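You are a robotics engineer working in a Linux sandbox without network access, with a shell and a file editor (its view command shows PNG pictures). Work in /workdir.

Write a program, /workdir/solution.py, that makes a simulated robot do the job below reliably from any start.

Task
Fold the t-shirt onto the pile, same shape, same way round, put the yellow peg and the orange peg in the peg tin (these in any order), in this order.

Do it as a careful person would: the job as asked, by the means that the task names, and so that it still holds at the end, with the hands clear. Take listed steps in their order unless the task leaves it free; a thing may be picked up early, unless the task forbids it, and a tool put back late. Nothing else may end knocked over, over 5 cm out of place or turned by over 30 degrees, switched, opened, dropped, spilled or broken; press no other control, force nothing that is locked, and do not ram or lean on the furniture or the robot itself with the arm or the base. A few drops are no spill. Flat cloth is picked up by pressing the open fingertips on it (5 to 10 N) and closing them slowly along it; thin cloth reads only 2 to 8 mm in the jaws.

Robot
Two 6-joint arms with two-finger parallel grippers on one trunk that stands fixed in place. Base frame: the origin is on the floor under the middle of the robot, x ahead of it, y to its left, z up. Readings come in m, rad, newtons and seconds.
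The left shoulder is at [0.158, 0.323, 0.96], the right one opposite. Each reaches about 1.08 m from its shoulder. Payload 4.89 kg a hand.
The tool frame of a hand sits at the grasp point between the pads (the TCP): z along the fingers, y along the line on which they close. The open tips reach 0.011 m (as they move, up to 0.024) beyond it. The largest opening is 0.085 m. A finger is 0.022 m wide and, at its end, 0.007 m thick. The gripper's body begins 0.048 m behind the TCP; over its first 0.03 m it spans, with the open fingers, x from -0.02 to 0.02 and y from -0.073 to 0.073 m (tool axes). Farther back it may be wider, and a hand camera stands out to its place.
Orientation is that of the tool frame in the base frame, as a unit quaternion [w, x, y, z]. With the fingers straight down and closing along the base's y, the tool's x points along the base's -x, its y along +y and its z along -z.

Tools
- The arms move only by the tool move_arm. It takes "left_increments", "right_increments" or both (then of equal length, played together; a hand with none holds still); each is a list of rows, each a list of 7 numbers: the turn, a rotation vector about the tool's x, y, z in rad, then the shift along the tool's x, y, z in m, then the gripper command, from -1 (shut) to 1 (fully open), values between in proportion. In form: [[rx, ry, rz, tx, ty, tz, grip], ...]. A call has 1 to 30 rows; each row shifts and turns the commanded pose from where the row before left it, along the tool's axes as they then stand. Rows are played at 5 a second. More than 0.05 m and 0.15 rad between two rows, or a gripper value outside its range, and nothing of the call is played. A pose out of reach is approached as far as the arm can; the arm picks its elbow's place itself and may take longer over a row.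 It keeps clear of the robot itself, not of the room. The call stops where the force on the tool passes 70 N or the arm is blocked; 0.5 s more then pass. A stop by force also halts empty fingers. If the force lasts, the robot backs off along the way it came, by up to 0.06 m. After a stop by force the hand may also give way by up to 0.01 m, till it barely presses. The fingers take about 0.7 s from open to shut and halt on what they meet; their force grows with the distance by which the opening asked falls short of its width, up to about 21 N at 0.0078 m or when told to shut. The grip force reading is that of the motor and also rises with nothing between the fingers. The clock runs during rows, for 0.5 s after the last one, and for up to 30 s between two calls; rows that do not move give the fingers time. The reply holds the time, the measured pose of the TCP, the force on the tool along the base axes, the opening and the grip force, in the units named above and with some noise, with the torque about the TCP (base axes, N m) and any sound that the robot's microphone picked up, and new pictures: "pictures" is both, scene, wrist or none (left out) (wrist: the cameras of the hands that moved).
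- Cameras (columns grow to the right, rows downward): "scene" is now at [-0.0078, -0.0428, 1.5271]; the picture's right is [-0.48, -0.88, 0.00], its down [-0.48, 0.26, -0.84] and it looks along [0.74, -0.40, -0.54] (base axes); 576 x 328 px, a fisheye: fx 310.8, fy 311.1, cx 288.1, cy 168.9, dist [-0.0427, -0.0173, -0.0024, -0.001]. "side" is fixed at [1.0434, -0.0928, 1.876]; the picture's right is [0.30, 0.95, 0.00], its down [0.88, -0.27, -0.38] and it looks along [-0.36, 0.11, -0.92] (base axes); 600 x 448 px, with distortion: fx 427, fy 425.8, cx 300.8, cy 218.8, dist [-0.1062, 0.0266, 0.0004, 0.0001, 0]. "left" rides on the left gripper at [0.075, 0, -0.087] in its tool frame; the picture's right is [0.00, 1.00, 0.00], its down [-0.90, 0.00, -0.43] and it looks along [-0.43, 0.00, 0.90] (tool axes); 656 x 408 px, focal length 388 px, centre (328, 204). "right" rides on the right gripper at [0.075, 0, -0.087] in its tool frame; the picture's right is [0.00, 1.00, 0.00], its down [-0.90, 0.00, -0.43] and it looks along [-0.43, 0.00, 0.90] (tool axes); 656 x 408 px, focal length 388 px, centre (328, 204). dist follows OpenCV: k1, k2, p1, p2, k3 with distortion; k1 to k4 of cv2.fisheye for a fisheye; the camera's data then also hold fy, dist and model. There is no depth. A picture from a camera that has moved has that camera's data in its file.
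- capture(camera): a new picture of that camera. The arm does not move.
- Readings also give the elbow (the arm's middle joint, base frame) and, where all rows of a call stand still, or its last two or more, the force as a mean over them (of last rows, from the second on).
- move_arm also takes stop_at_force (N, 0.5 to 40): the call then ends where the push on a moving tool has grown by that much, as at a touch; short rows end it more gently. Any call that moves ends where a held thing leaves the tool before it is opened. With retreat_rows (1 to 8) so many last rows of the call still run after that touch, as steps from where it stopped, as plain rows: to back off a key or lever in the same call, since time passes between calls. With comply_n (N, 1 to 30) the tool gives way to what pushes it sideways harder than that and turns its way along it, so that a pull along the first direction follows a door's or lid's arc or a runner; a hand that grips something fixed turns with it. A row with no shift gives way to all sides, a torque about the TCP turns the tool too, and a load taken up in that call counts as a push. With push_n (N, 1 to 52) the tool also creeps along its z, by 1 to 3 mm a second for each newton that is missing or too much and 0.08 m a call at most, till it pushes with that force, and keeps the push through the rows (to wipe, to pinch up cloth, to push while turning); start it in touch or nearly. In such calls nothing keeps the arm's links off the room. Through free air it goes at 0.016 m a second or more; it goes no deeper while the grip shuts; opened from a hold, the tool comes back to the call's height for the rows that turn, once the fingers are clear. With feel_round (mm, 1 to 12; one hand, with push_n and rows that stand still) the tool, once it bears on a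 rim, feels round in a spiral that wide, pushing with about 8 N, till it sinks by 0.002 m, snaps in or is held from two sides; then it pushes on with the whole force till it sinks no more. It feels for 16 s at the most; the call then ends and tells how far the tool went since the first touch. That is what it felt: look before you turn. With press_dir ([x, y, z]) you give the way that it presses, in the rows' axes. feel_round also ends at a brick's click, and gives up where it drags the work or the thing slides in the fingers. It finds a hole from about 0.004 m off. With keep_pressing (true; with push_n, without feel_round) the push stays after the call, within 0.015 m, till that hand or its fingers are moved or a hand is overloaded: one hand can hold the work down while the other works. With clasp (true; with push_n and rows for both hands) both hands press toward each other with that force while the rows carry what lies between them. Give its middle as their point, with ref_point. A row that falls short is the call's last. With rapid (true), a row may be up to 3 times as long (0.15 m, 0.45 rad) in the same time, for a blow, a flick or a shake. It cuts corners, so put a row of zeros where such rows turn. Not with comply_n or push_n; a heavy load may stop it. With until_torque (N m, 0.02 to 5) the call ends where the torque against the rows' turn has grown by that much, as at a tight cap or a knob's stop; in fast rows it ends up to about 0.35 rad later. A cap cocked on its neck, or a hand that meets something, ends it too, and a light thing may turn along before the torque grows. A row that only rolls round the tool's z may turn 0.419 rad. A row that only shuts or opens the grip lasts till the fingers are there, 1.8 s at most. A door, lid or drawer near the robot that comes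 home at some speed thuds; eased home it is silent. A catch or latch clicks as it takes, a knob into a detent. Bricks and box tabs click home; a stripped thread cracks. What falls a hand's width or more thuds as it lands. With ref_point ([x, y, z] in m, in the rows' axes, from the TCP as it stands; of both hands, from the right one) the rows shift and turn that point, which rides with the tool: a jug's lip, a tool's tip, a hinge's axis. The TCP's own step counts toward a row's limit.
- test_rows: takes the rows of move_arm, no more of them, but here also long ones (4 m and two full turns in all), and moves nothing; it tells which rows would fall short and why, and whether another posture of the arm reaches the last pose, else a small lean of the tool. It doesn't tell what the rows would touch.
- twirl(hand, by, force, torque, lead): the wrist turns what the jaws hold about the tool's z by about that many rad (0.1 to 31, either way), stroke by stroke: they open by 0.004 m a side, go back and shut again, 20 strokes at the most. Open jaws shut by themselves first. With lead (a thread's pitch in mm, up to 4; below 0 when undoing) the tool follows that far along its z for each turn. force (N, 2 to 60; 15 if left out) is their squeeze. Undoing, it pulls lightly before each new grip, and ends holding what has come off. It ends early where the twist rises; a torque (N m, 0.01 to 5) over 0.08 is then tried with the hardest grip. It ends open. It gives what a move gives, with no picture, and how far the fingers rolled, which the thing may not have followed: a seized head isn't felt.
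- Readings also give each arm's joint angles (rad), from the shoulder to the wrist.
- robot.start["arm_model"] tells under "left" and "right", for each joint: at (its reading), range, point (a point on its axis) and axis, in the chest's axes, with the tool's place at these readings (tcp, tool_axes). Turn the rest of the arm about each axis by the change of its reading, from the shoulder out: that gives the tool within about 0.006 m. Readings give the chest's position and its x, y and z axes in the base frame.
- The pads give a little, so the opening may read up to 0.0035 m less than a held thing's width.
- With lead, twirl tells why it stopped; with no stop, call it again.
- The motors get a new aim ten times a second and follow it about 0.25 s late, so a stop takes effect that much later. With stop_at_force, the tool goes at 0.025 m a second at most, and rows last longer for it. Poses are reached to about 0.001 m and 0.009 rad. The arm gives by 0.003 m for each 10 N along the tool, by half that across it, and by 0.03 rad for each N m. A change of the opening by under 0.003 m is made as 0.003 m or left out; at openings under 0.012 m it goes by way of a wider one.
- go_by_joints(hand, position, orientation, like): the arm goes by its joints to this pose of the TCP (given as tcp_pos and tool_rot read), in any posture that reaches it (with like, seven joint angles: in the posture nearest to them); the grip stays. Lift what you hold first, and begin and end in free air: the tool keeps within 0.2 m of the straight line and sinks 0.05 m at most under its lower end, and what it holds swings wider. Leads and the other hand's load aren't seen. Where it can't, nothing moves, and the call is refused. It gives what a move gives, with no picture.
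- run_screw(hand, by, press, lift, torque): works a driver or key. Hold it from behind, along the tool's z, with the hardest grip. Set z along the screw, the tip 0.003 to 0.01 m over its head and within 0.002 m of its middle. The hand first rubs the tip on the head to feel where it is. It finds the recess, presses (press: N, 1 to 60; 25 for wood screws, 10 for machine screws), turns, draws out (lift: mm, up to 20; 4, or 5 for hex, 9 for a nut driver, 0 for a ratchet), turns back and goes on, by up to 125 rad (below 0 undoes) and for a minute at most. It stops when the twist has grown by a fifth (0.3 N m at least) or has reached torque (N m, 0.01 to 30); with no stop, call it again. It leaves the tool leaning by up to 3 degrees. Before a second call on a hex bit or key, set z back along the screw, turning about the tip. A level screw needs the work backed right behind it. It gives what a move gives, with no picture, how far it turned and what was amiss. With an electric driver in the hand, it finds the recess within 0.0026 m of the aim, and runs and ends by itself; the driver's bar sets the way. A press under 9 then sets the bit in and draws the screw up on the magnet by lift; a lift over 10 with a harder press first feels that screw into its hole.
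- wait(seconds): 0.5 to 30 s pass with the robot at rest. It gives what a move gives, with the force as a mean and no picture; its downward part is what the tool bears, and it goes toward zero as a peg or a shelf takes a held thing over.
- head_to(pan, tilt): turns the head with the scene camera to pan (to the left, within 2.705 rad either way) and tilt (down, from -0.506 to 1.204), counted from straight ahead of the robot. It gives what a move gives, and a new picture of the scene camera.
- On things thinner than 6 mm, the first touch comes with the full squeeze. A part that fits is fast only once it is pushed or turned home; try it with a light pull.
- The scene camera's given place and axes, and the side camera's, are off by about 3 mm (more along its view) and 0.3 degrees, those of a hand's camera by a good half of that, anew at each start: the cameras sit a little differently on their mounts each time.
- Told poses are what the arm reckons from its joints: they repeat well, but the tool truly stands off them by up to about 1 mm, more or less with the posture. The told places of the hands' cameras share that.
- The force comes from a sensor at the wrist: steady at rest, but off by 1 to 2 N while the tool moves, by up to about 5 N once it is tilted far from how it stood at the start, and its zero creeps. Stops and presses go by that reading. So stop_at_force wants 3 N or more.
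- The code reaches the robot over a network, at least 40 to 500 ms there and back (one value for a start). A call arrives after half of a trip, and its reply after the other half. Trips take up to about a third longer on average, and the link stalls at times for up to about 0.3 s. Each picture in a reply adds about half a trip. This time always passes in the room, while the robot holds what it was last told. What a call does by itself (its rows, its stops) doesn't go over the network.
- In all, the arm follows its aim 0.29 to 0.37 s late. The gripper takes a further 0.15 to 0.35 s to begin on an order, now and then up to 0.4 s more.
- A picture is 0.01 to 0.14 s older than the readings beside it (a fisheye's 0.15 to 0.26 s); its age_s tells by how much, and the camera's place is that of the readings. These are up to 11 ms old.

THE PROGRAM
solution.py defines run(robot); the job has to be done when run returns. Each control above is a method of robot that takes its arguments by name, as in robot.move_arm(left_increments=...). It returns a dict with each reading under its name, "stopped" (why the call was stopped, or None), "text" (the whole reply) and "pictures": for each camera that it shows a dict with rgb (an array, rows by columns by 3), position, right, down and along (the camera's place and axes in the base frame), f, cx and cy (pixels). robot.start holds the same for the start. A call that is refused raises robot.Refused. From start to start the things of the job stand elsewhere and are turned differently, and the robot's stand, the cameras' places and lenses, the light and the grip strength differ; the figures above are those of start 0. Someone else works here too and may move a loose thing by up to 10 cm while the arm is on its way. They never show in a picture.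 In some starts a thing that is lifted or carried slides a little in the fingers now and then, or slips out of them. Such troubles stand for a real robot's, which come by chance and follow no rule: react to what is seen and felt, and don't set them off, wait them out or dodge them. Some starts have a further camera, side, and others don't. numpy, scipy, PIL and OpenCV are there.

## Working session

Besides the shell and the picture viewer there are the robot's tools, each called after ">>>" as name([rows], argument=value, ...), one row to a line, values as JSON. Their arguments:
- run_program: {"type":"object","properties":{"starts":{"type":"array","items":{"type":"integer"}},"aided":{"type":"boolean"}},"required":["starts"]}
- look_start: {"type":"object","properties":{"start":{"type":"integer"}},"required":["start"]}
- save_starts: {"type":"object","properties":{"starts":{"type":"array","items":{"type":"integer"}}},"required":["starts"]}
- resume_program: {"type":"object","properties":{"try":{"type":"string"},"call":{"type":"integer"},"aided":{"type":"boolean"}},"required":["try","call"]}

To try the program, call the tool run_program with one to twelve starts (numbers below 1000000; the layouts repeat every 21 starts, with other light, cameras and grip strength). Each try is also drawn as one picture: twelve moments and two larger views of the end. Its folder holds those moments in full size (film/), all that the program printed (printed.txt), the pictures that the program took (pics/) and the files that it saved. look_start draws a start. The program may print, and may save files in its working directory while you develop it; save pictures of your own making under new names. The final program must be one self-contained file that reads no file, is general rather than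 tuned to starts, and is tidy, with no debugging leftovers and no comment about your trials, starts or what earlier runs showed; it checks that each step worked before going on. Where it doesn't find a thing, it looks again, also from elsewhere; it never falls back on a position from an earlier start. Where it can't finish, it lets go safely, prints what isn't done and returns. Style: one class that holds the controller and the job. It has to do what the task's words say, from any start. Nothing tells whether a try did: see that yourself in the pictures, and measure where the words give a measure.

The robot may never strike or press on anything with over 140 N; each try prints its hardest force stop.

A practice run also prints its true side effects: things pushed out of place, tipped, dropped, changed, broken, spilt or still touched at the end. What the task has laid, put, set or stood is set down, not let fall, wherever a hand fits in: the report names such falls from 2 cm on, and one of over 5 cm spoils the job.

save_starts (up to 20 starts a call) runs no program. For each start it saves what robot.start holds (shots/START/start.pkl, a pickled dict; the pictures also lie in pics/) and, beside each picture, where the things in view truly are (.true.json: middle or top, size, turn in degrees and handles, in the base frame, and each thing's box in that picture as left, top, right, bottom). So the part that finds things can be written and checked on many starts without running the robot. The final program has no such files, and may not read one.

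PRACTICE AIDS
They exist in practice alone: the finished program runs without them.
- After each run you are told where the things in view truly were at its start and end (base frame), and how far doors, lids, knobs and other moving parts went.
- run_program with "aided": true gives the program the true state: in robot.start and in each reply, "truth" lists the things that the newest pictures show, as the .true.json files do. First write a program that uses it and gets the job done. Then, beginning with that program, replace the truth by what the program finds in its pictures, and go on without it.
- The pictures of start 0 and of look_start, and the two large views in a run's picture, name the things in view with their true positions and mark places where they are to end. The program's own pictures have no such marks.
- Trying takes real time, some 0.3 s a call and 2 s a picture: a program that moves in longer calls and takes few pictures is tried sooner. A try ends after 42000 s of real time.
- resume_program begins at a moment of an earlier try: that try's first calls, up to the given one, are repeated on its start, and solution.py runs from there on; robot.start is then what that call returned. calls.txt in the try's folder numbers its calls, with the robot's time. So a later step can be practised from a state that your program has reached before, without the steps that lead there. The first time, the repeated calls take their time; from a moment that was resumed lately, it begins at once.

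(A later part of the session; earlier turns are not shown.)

```bash
cd /workdir; cat dev/world.py; echo ------; cat dev/w1.py; echo ------; cat dev/simrobot.py; echo -----; cat dev/many.sh
```

```text
import sys,json,glob,pickle; sys.path[:0]=['/workdir/src','/workdir/dev']
from simrobot import *; from sheet import sheet
import main as M
EDGE={**dict.fromkeys((1,2,10,12,14,18,19,20),.6),**dict.fromkeys((7,8,11,16),.65),**dict.fromkeys((0,3,4,5,6,15,17),.7),13:.75}
PILEY={0:-.62,1:-.56,2:-.59,3:-.43,4:-.47,5:-.48,6:-.55,7:-.55,8:-.56,10:-.46,11:-.48,12:-.46,13:-.48,14:-.42,15:-.58,16:-.6,17:-.4,18:-.5,19:-.6,20:-.61}
u=lambda a:np.exp(1j*a); CO=np.array([1+1j,-1+1j,-1-1j,1-1j]); box=lambda c,a,l,w:c+(CO.real*l+1j*CO.imag*w)/2*u(a)
WOOD=np.array([150,120,80.]); col=lambda a,b,l=0:WOOD*np.exp(np.array([a,0,b])+l)
class World(Sim):
    def __init__(s,n,pa=0,cloth=True,**k):
        s.d=pickle.load(open(f'/workdir/shots/{n}/start.pkl','rb')); e=EDGE[n]; super().__init__(edge=e,pile=(e+0.22,PILEY[n],np.radians(pa)),**k)
        T={}
        for f in glob.glob(f'/workdir/shots/{n}/pics/*.true.json'):
            for t in json.load(open(f))['things']: T[t['name']]=t
        g=lambda k:[complex(*T[k].get('centre',T[k].get('top'))[:2]),np.radians(T[k].get('yaw',0))]
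        s.o={'tin':g('peg tin'),'yellow':g('yellow peg'),'orange':g('orange peg')}; s.heap=g('sky blue t-shirt')[0]; s.ends=(s.heap.imag-0.61,s.heap.imag+0.79); s.held={}; s.cloth=False; s.pan=0; s.pics=[]; s.tc=0; s.c.flat((3,3),0,1)
    @property
    def start(s): return {**s.d,**s.rep()}
    def tick(s):
        if s.cloth:
            near=min(np.linalg.norm(s.c.x[:,:3]-H.p,axis=1).min() for H in s.h.values())<0.07 or np.abs(s.c.v).max()>0.01; s.tc+=0.02*near
            super().tick()
        else:
            s.t+=0.02
            for H in s.h.values(): H.p=H.p+(H.cp-H.p)*0.2; H.p1=H.p.copy(); H.R=H.R1=H.cR; H.w+=np.clip(H.cw-H.w,-.003,.003)
        for h,H in s.h.items():
            R=H.R.as_matrix(); tip=H.p+ext(H.w)*R[:,2]; z=tip[2]-ZT; c=complex(*tip[:2]); y=complex(*R[:2,1]); ya=np.angle(y)
            if h in s.held:
                k,dp,da=s.held[h]; s.o[k]=[c+dp*u(ya),ya+da]
                if H.cw>0.02: del s.held[h]
            elif H.cw<0.005 and 0.01<H.w<0.018 and z<0.03:
                for k,(p,a) in s.o.items():
                    l=(c-p)/u(a)
                    if (abs(max(abs(l.real)-.07,abs(l.imag)-.045))<.012) if k=='tin' else abs(l.real)<.03 and abs(l.imag)<.018: s.held[h]=(k,(p-c)/u(ya),a-ya if k=='tin' else np.pi/2)
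            if z<0.02 and H.w>0.05:
                for _ in range(30):
                    pc=complex(*s.pile[:2]); moved=0
                    for g in(1,-1):
                        f=c+g*y*(H.w/2+0.0035); l=(f-pc)/u(s.pile[2]); dx,dy=0.1255-abs(l.real),0.1055-abs(l.imag)
                        if min(dx,dy)>1e-4:
                            n=-np.sign(l.real) if dx<dy else -1j*np.sign(l.imag); d=min(dx,dy)*n
                            key=(h,g); an=getattr(s,'an',{}); s.an=an; an.setdefault(key,l); tg=((l-an[key])/n).imag; tg=np.clip(tg,-0.5*abs(d),0.5*abs(d)); d=(d+1j*n*tg)*0.3
                            m=(np.conj(l)*d).imag/0.1**2; q=d*u(s.pile[2]); s.pile[0]+=q.real; s.pile[1]+=q.imag; s.pile[2]+=m; moved=1
                            if s.cloth and s.c.x[:,2].min()>ZT+0.02:
                                x=s.c.x[:,0]+1j*s.c.x[:,1]; x=(x-pc)*u(m)+pc+q; s.c.x[:,0]=x.real; s.c.x[:,1]=x.imag
                            pc=complex(*s.pile[:2])
                    if not moved: break
                s.an={(h,g):(c+g*y*(H.w/2+0.0035)-pc)/u(s.pile[2]) for g in(1,-1)}
    def rep(s):
        r=super().rep()
        for h in s.held: r[h+'_opening']=0.0156
        return r
    def move_arm(s,**k):
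        for h in HANDS:
            for r in k.get(h+'_increments',[]):
                f=3 if k.get('rapid') else 1; assert np.linalg.norm(r[:3])<=0.15*f and np.linalg.norm(r[3:6])<=0.05*f,r
        r=super().move_arm(**k)
        if k.get('stop_at_force'):
            for h in HANDS:
                H=s.h[h]; tip=H.p+ext(H.w)*H.R.as_matrix()[:,2]; d=s.support(tip)-tip[2]
                if h+'_increments' in k and d>0:
                    for p in(H.p,H.p1,H.cp): p[2]+=d
                    r=s.rep(); r['stopped']='force'
        return r
    def head_to(s,pan,tilt): s.pan,s.tilt=pan,tilt; s.t+=1; return s.capture('scene')
    def capture(s,camera):
        if camera=='scene':
            c=dict(s.d['pictures']['scene']); p,t=s.pan,s.tilt; c['along']=np.array([np.cos(p)*np.cos(t),np.sin(p)*np.cos(t),-np.sin(t)]); c['right']=np.array([np.sin(p),-np.cos(p),0]); c['down']=np.cross(c['along'],c['right']); W,Hh=576,328
        else:
            H=s.h[camera]; R=H.R.as_matrix(); c=dict(position=H.p+R@[0.075,0,-0.087],right=R[:,1],down=R@[-0.903,0,-0.43],along=R@[-0.43,0,0.903],f=388,cx=328,cy=204); W,Hh=656,408
        from cam import ray
        d=ray(c,np.dstack(np.meshgrid(np.arange(W),np.arange(Hh)))).reshape(Hh,W,3); P=c['position']+d*((ZT-c['position'][2])/np.minimum(d[...,2:],-1e-3))
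        on=(P[...,0]>s.edge-(0.016 if camera=='scene' else 0))&(P[...,0]<s.edge+0.75)&(P[...,1]>s.ends[0])&(P[...,1]<s.ends[1]); im=np.where(on[...,None],WOOD,col(0.4,0.15,-0.8)).astype(np.uint8)
        pj=lambda p:np.stack(M.LaundryRobot.project(c,p),-1)
        def prism(q,z0,z1,cl):
            p=np.array([[v.real,v.imag,ZT+z] for v in q for z in(z0,z1)])
            if ((p-c['position'])@c['along']).min()>0.03: cv2.fillConvexPoly(im,cv2.convexHull((pj(p)*16).astype(np.int32)),cl.tolist(),cv2.LINE_AA,4)
        pc=complex(*s.pile[:2]); prism(box(pc,s.pile[2],.229,.189),0,.021,col(-.22,.38)); prism(box(pc,s.pile[2],.229,.189),.021,.042,col(.45,.28,-.5)); prism(box(pc+.108*u(s.pile[2]),s.pile[2],.015,.08),.042,.042,WOOD)
        prism(box(*s.o['tin'],.14,.09),.02,.04,col(-.62,0,-.2)); prism(box(*s.o['yellow'],.074,.017),0,.016,col(0,-.6)); prism(box(*s.o['orange'],.074,.017),0,.016,col(.35,-.35,-.3))
        if s.heap is not None: prism(s.heap+np.array([0.14j,-0.09+0.05j,-0.07-0.08j,0.08-0.11j,0.08+0.06j]),0,0.01,col(-.55,.57))
        if s.cloth:
            ci,m,z,ids=s.c.draw(lambda x:np.c_[pj(x),(x-c['position'])@c['along']],W,Hh,c['along']); sh=ci.max(2,keepdims=True)/235.*0.5+0.55
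            sun=(ci[...,2]>1.5*ci[...,0].astype(float))&(ci[...,1]>1.5*ci[...,0].astype(float)); im=np.where(m[...,None],np.where(sun[...,None],col(0,-.5),col(-.55,.57))*sh,im).clip(0,255).astype(np.uint8)
        c['rgb']=im; c.pop('tints',None); r=s.rep(); r['pictures']={camera:c}; s.pics.append(im[...,::-1]); return r
------
import sys; sys.path.insert(0,'/workdir/dev')
from world import *; from main import *
kw=eval('dict('+sys.argv[2]+')'); MAT={k:kw.pop(k) for k in list(kw) if k in('ell','mu','mut','h','drag','fric','quad','seam','ks','kc','L')}; O=kw.get
r=World(O('n',3),O('pa',0),**MAT)
class T(LaundryRobot):
    def move(s,*steps,**o):
        for st in steps:
            for h in HANDS:
                if h in st:
                    p=st[h]; sp=s.spare_reach(h,p); q=p.yaw-s.heading(h,p.at)
                    if sp<0.004 or abs(q)>2.95 or abs(p.lean)>55*DEG: print(f'  ? {sys._getframe(1).f_code.co_name} {h} at {p.at:.2f} z{p.height:.2f} spare {sp:.3f} q6 {q/DEG:.0f} lean {abs(p.lean)/DEG:.0f}')
        return super().move(*steps,**o)
    def push_pile(s,goal,loaded):
        d=s.push_contact(Place(*map(np.array,s.pile)),Place(*map(np.array,goal))); a=s.pile; super().push_pile(goal,loaded)
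        print(f'[{r.t:.0f}] push {a.at:.3f} {a.yaw/DEG:.0f} -> {goal.at:.3f} {goal.yaw/DEG:.0f} diff {d[2]:.2f} dir {np.angle(d[0])/DEG:.0f} got {s.to_table(r.pile):.3f} {r.pile[2]/DEG:.0f}')
    def spread_shirt(s):
        print(f'[{r.t:.0f}] spread'); r.heap=None
        if O('dry'): s.rest(); return
        r.cloth=True; e=r.edge; r.edge=0; y=s.shirt_line; r.c.flat((e-0.05,y),np.pi,1); r.run(0.2)
        pt=lambda u,v:s.to_table(r.c.x[r.c.find(u,v)]); a,b=pt(O('ua',-0.075),O('va',0.03)),pt(O('ub',0.19),O('vb',0.1))
        s.pinch({'left':Pose(a,0,-70*DEG,0j,0.04),'right':Pose(b,0,70*DEG,0j,0.04)}); mv=s.move
        def m2(*st,**o): mv(*st[:3]); r.edge=e; return mv(*st[3:])
        s.move=lambda *st,**o:(delattr(s,'move'),m2(*st))[1]; s.lay_out(); r.shot('A',size=0.55)
    def halve_onto_pile(s):
        print(f'[{r.t:.0f}] halve')
        if O('dry'): s.waist=lambda:{h:0.09+1j*(s.shirt_line+0.12*g)+0.03*g for h,g in SIDE.items()}
        super().halve_onto_pile(); r.shot('M',size=0.5)
    def tuck(s,*a,**k): print(f'[{r.t:.0f}] tuck'); super().tuck(*a,**k); r.run(0.5); r.shot('K',size=0.4)
    def move_peg(s,n,p,g,**k): x=super().move_peg(n,p,g,**k); print(f'[{r.t:.0f}] peg {n} {p.at:.2f} -> {g.at:.2f}',x); return x
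    def slide_tin(s,g): super().slide_tin(g); print(f'[{r.t:.0f}] tin {g.at:.2f}')
L=T(r); home=list(r.pile)
try: L.do_job()
finally:
    print('end',round(r.t),'cloth',round(r.tc),np.round(np.array(r.pile)-home,3),{k:f"{(v[0]-r.o['tin'][0])/u(r.o['tin'][1]):.3f}" for k,v in r.o.items()})
    if r.shots and not O('dry'): r.shot('end',size=0.4); cv2.imwrite(f'/workdir/v/{sys.argv[1]}.png',np.hstack(r.shots))
------
import numpy as np, cv2, pickle, time, sys
sys.path.insert(0,'/workdir/dev')
from cloth import *
from scipy.spatial.transform import Rotation as Rot
HANDS=('left','right'); ZT=0.74
def ext(w): return 0.024-(0.0572-np.sqrt(0.0572**2-(max(w/2-0.005,0))**2))
class Hand:
    def __init__(s,p,R): s.cp,s.cR,s.cw=np.array(p,float),R,0.085; s.p,s.R,s.w=s.cp.copy(),R,0.085; s.p1=s.p.copy(); s.R1=R; s.att=[]; s.mode=None; s.gap=0; s.lift=0; s.cool=0; s.dw=0
class Sim:
    class Refused(Exception): pass
    def __init__(s,edge=0.6,pile=(0.85,-0.45,0),**k):
        s.c=Cloth(**k); s.edge=edge; s.pile=list(pile); s.t=0; R=Rot.from_quat([0,1,0,0]); s.h={'left':Hand((0.55,0.3,1.05),R),'right':Hand((0.55,-0.3,1.05),R)}; s.shots=[]; s.prev=None; s.film=None
    @property
    def start(s): return s.rep()
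    def support(s,p):
        d=p[:2]-s.pile[:2]; a=s.pile[2]; l=np.array([d[0]*np.cos(a)+d[1]*np.sin(a),-d[0]*np.sin(a)+d[1]*np.cos(a)])
        return ZT+0.042 if abs(l[0])<0.1145 and abs(l[1])<0.0945 else ZT if p[0]>s.edge else 0
    def under(s,p,top):
        x=s.c.x; T=s.c.T; a,b,c=(x[T[:,k],:2]-p[:2] for k in range(3)); cr=lambda a,b:a[:,0]*b[:,1]-a[:,1]*b[:,0]
        w=np.c_[cr(b,c),cr(c,a),cr(a,b)]; w/=w.sum(1,keepdims=True)+1e-18; k=np.where(w.min(1)>=0)[0]; z=(x[T[k,:3],2]*w[k]).sum(1); o=np.argsort(z)
        return [(T[k[i],:3],w[k[i]]) for i in o if z[i]<top]
    def grip(s,H):
        R=H.R.as_matrix(); tip=H.p+ext(H.w)*R[:,2]; sup=s.support(tip); hh=s.c.par['h']; x=s.c.x[:,:3]; H.cool-=0.02
        low=tip[2]-0.011*abs(R[2,0])-(H.w/2+0.007)*abs(R[2,1])
        if H.mode is None and H.cool<0 and low<sup+0.035 and H.w>0.02:
            n=max(len(s.under(tip+R[:,1]*g*(H.w/2+0.004),sup+0.07)) for g in(1,-1)); H.lift=max(sup+n*hh+0.003-low,0) if n else 0
            if H.cw<H.w-0.002 and low<sup+0.004+0.0015*n:
                H.mode='closing'; H.att=[]; H.sup=sup; nl=[]
                for g in(1,-1):
                    m=0
                    for dx in(-0.007,0.007):
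                        q=tip+R[:,1]*g*(H.w/2+0.0035)+R[:,0]*dx; hits=s.under(q,sup+0.07); m=max(m,len(hits))
                        for i,(t,w) in enumerate(hits): H.att.append([t,w,g,dx,sup+(i+0.5)*hh])
                    nl.append(m)
                l=(x-tip)@R; e=(x[s.c.E[:,0]]+x[s.c.E[:,1]])/2; l=np.r_[l,(e-tip)@R]; ii=np.r_[np.c_[np.arange(s.c.n),np.arange(s.c.n)],s.c.E]
                d=np.r_[x,e]-tip; fx=np.cross(R[:,1],[0,0,1])
                H.mid=ii[(abs(d@fx)<0.011)&(abs(l[:,1])<H.w/2)&(d[:,2]<0.07)]; H.gap=max(sum(nl),2)*hh*0.9 if len(H.mid) else 0; H.nl=nl
                s.c.skip[:]=0
        elif H.mode!='closing': H.lift*=0.8
        if H.mode=='closing':
            if H.w<=H.gap+0.0005:
                l=(x-tip)@R; k=np.unique(H.mid[H.mid[:,0]==H.mid[:,1]]); k=k[abs(l[k,0])<0.016]
                k=np.union1d(k,[t[np.argmax(w)] for t,w,*_ in H.att if l[t[np.argmax(w)],2]<-0.003]).astype(int)
                H.mode='held' if len(k) else None; H.k=k; H.loc=(x[k]-H.p)@R; H.att=[]; H.w0=H.w
        if H.mode and H.cw>H.gap+0.004 and H.cw>H.w+0.001: H.mode=None; H.gap=0; H.cool=0.8; H.att=[]
    def tick(s):
        """20 ms"""
        c=s.c; rows=[]; B=np.zeros((8,8,4)); hh=c.par['h']; x=c.x[:,:3]; c.skip[:]=0
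        def box(k,o,R,hs,mu,r,cap=0.01): B[k,0,:3]=o; B[k,1:4,:3]=R.T; B[k,4,:3]=hs; B[k,7,:3]=mu,cap,r
        box(0,(s.edge+0.5,0,ZT-0.025),np.eye(3),(0.495,1,0.02),c.par['mut'],0.005+hh/2)
        box(1,(*s.pile[:2],ZT+0.011),Rot.from_rotvec([0,0,s.pile[2]]).as_matrix(),(0.1085,0.0885,0.025),0.7,0.006+hh/2)
        for j,H in enumerate(s.h.values()):
            p0,R0,w0=H.p.copy(),H.R,H.w
            H.p1+=(H.cp-H.p1)*0.18; H.p+=(H.p1-H.p)*0.18; H.R1=H.R1*Rot.from_rotvec((H.R1.inv()*H.cR).as_rotvec()*0.18); H.R=H.R*Rot.from_rotvec((H.R.inv()*H.R1).as_rotvec()*0.18)
            H.w=max(H.w+np.clip((H.cw-H.w)*0.1,-0.0024,0.0024),H.gap)
            s.grip(H); R=H.R.as_matrix(); Ro=R0.as_matrix(); tip=H.p+ext(H.w)*R[:,2]; tip0=p0+ext(w0)*Ro[:,2]
            up=np.array([0,0,H.lift])
            for g in(0,1): box(2+3*j+g,tip0+up+Ro[:,1]*(1-2*g)*(w0/2+0.005)-Ro[:,2]*0.032,Ro,(0.009,0.001,0.028),0.6,0.005,0.0001)
            box(4+3*j,p0+up-Ro[:,2]*0.13,Ro,(0.025,0.04,0.07),0.4,0.01,0.0001)
            if H.mode is None and (H.cool>-0.5 or tip[2]>tip0[2]+1e-4): B[2+3*j:4+3*j,0,2]+=5
            for k in range(2+3*j,5+3*j): B[k,5,:3]=(tip-tip0)/0.02; B[k,6,:3]=(H.R*R0.inv()).as_rotvec()/0.02; B[k,5,:3]+=np.cross(B[k,6,:3],B[k,0,:3]-tip0)
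            if H.mode: c.skip[np.linalg.norm(x-tip+R[:,2]*0.008,axis=1)<(0.022+H.w/2)]=1
            if H.mode=='closing':
                for t,w,g,dx,z in H.att:
                    a,b=[q+M[:,1]*g*(ww/2+0.0035)+M[:,0]*dx for q,M,ww in((tip0,Ro,w0),(tip,R,H.w))]; a[2]=b[2]=z+max(tip[2]-H.sup-0.008,0)
                    cur=w@x[t]; a=cur+np.clip(a-cur,-0.002,0.002); b=a+np.clip(b-a,-0.003,0.003)
                    rows.append(((*t,0),w,a,(b-a)/0.02,(0,0,0)))
                for a,b in H.mid:
                    y=((x[a]+x[b])/2-tip)@R[:,1]; g=1 if y>0 else -1
                    rows.append(((a,b,b,1),(0.5,0.5,0) if a!=b else (1,0,0),tip0+Ro[:,1]*g*w0/2,(tip-tip0+R[:,1]*g*(H.w-w0)/2)/0.02,-g*R[:,1]))
                k=np.unique(H.mid); c.v[k,2]+=0.3*(x[k,2]<H.sup+0.012)
            if H.mode=='held':
                a=p0+H.loc@Ro.T; b=H.p+H.loc@R.T
                for i,k in enumerate(H.k): rows.append(((k,k,k,0),(1,0,0),a[i],(b[i]-a[i])/0.02,(0,0,0)))
        ai=np.array([r[0] for r in rows],np.int32).reshape(-1,4); av=al((max(len(rows),1),4,4))
        if rows: av[:,:,:3]=[r[1:] for r in rows]
        Bf=al((64,4)); Bf[:]=B.reshape(64,4); s.t+=0.02
        if not rows and np.abs(c.v).max()<0.004 and all(np.linalg.norm(x-H.p,axis=1).min()>0.07 for H in s.h.values()) and c.k>20: return
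        for _ in range(10): c.step(Bf,ai,av); Bf[::8]+=Bf[5::8]*0.002
    def run(s,T):
        for _ in range(int(round(T/0.02))): s.tick()
    def rep(s):
        c=s.c; x=c.x[:,:3]; r={'time_s':s.t,'stopped':None,'text':'taken','pictures':{}}
        for h,H in s.h.items():
            q=H.R.as_quat(); r|={h+'_tcp_pos':H.p.tolist(),h+'_tool_rot':[q[3],*q[:3]],h+'_ft_force':[0,0,0],h+'_opening':round(H.w*(0.45 if H.mode else 1),4),h+'_grasp_force':0}
        f=lambda u,v,sd=0:np.round(x[c.find(u,v,sd)],3).tolist()
        r['truth']=[dict(name='sky',own_corners=[f(HW,LEN),f(-HW,LEN),f(-0.22,0.078),f(0.22,0.078)],neck=f(0,0,-1),top_z=round(x[:,2].max(),3))]
        return r
    def move_arm(s,**k):
        rows={h:k[h+'_increments'] for h in HANDS if k.get(h+'_increments')}
        for i in range(len(next(iter(rows.values())))):
            st={h:(s.h[h].cp.copy(),s.h[h].cR,s.h[h].cw) for h in rows}
            for j in range(1,11):
                for h in rows:
                    r=np.array(rows[h][i]); p,R,w=st[h]; H=s.h[h]; H.cp=p+R.apply(r[3:6])*j/10; H.cR=R*Rot.from_rotvec(r[:3]*j/10); H.cw=w+((r[6]+1)*0.0425-w)*j/10
                s.tick()
        s.run(0.7); return s.rep()
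    def wait(s,seconds): s.run(seconds); return s.rep()
    def head_to(s,**k): return s.rep()
    def capture(s,camera): r=s.rep(); r['pictures'][camera]=None; return r
    def shot(s,tag='',kind='top',c=None,size=0.52,n=360):
        x=s.c.x[:,:3]; c=(x.min(0)+x.max(0))/2 if c is None else np.array(c); k=n/size
        A={'top':[[0,-1,0],[-1,0,0],[0,0,-1]],'front':[[0,-1,0],[-0.45,0,-0.893],[0.893,0,-0.45]],'side':[[1,0,0],[0,-0.3,-0.954],[0,0.954,-0.3]],'below':[[0,1,0],[-1,0,0],[0,0,1]]}[kind]; A=np.array(A,float)
        pj=lambda p:(np.asarray(p)-c)@A.T*[k,k,1]+[n/2,n/2,2]; pt=lambda p:tuple(int(v) for v in pj(p)[:2])
        im,m,z,_=s.c.draw(pj,n,n,A[2]); bg=np.full((n,n,3),40,np.uint8)
        cv2.fillPoly(bg,[np.array([pt(p) for p in((s.edge,-1,ZT),(s.edge,1,ZT),(2,1,ZT),(2,-1,ZT))])],(70,100,125))
        a=s.pile[2]; f=np.array([np.cos(a),np.sin(a),0]); l=np.array([-f[1],f[0],0]); pl=np.array([pt(np.array([*s.pile[:2],ZT+0.042])+i*0.1145*f+j*0.0945*l) for i,j in((1,1),(1,-1),(-1,-1),(-1,1))]); cv2.fillPoly(bg,[pl],(50,50,150))
        im=np.where(m[...,None],im,bg)
        if kind=='top':
            cv2.polylines(im,[pl],True,(50,50,220),1)
            for u in np.arange(0.4,1.3,0.05):
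                for v in np.arange(-0.7,0.5,0.05): cv2.circle(im,pt((u,v,ZT)),0,(255,255,255))
                if round(u*20)%2==0: cv2.putText(im,f'{u:.1f}',(0,pt((u,0,ZT))[1]+4),0,0.35,(255,255,255))
        for H in s.h.values():
            R=H.R.as_matrix(); tip=H.p+ext(H.w)*R[:,2]
            for g in(1,-1): q=tip+R[:,1]*g*(H.w/2+0.003); cv2.line(im,pt(q),pt(q-R[:,2]*0.06),(0,0,0) if not H.mode else (0,140,0),2)
        cv2.putText(im,f'{tag} z{x[:,2].max()-ZT:.3f}',(25,12),0,0.42,(0,255,0)); s.shots.append(im); return im
    def save(s,f): pickle.dump((s.c.x.copy(),s.c.v.copy(),s.c.hp.copy(),s.h,s.t,s.pile),open(f,'wb'))
    def load(s,f): x,v,hp,s.h,s.t,s.pile=pickle.load(open(f,'rb')); s.c.x[:]=x; s.c.v[:]=v; s.c.hp[:,1]=hp[:,1]; s.c.xb=None
-----
#!/bin/bash
# many.sh script "args1" "args2" ... -> v/s.png
export OMP_NUM_THREADS=1 OPENBLAS_NUM_THREADS=1; cd /workdir; sc=$1; shift; rm -f v/m[0-9]*.png; i=0
for a in "$@"; do printf 'm%02d\0%s\0' $i "$a"; i=$((i+1)); done | xargs -0 -n2 -P2 sh -c "timeout 560 python3 dev/$sc \"\$0\" \"\$1\" > v/\$0.txt 2>&1 || tail -4 v/\$0.txt"
python3 dev/sheet.py ${COLS:-1} ${SC:-1} v/m[0-9]*.png
```

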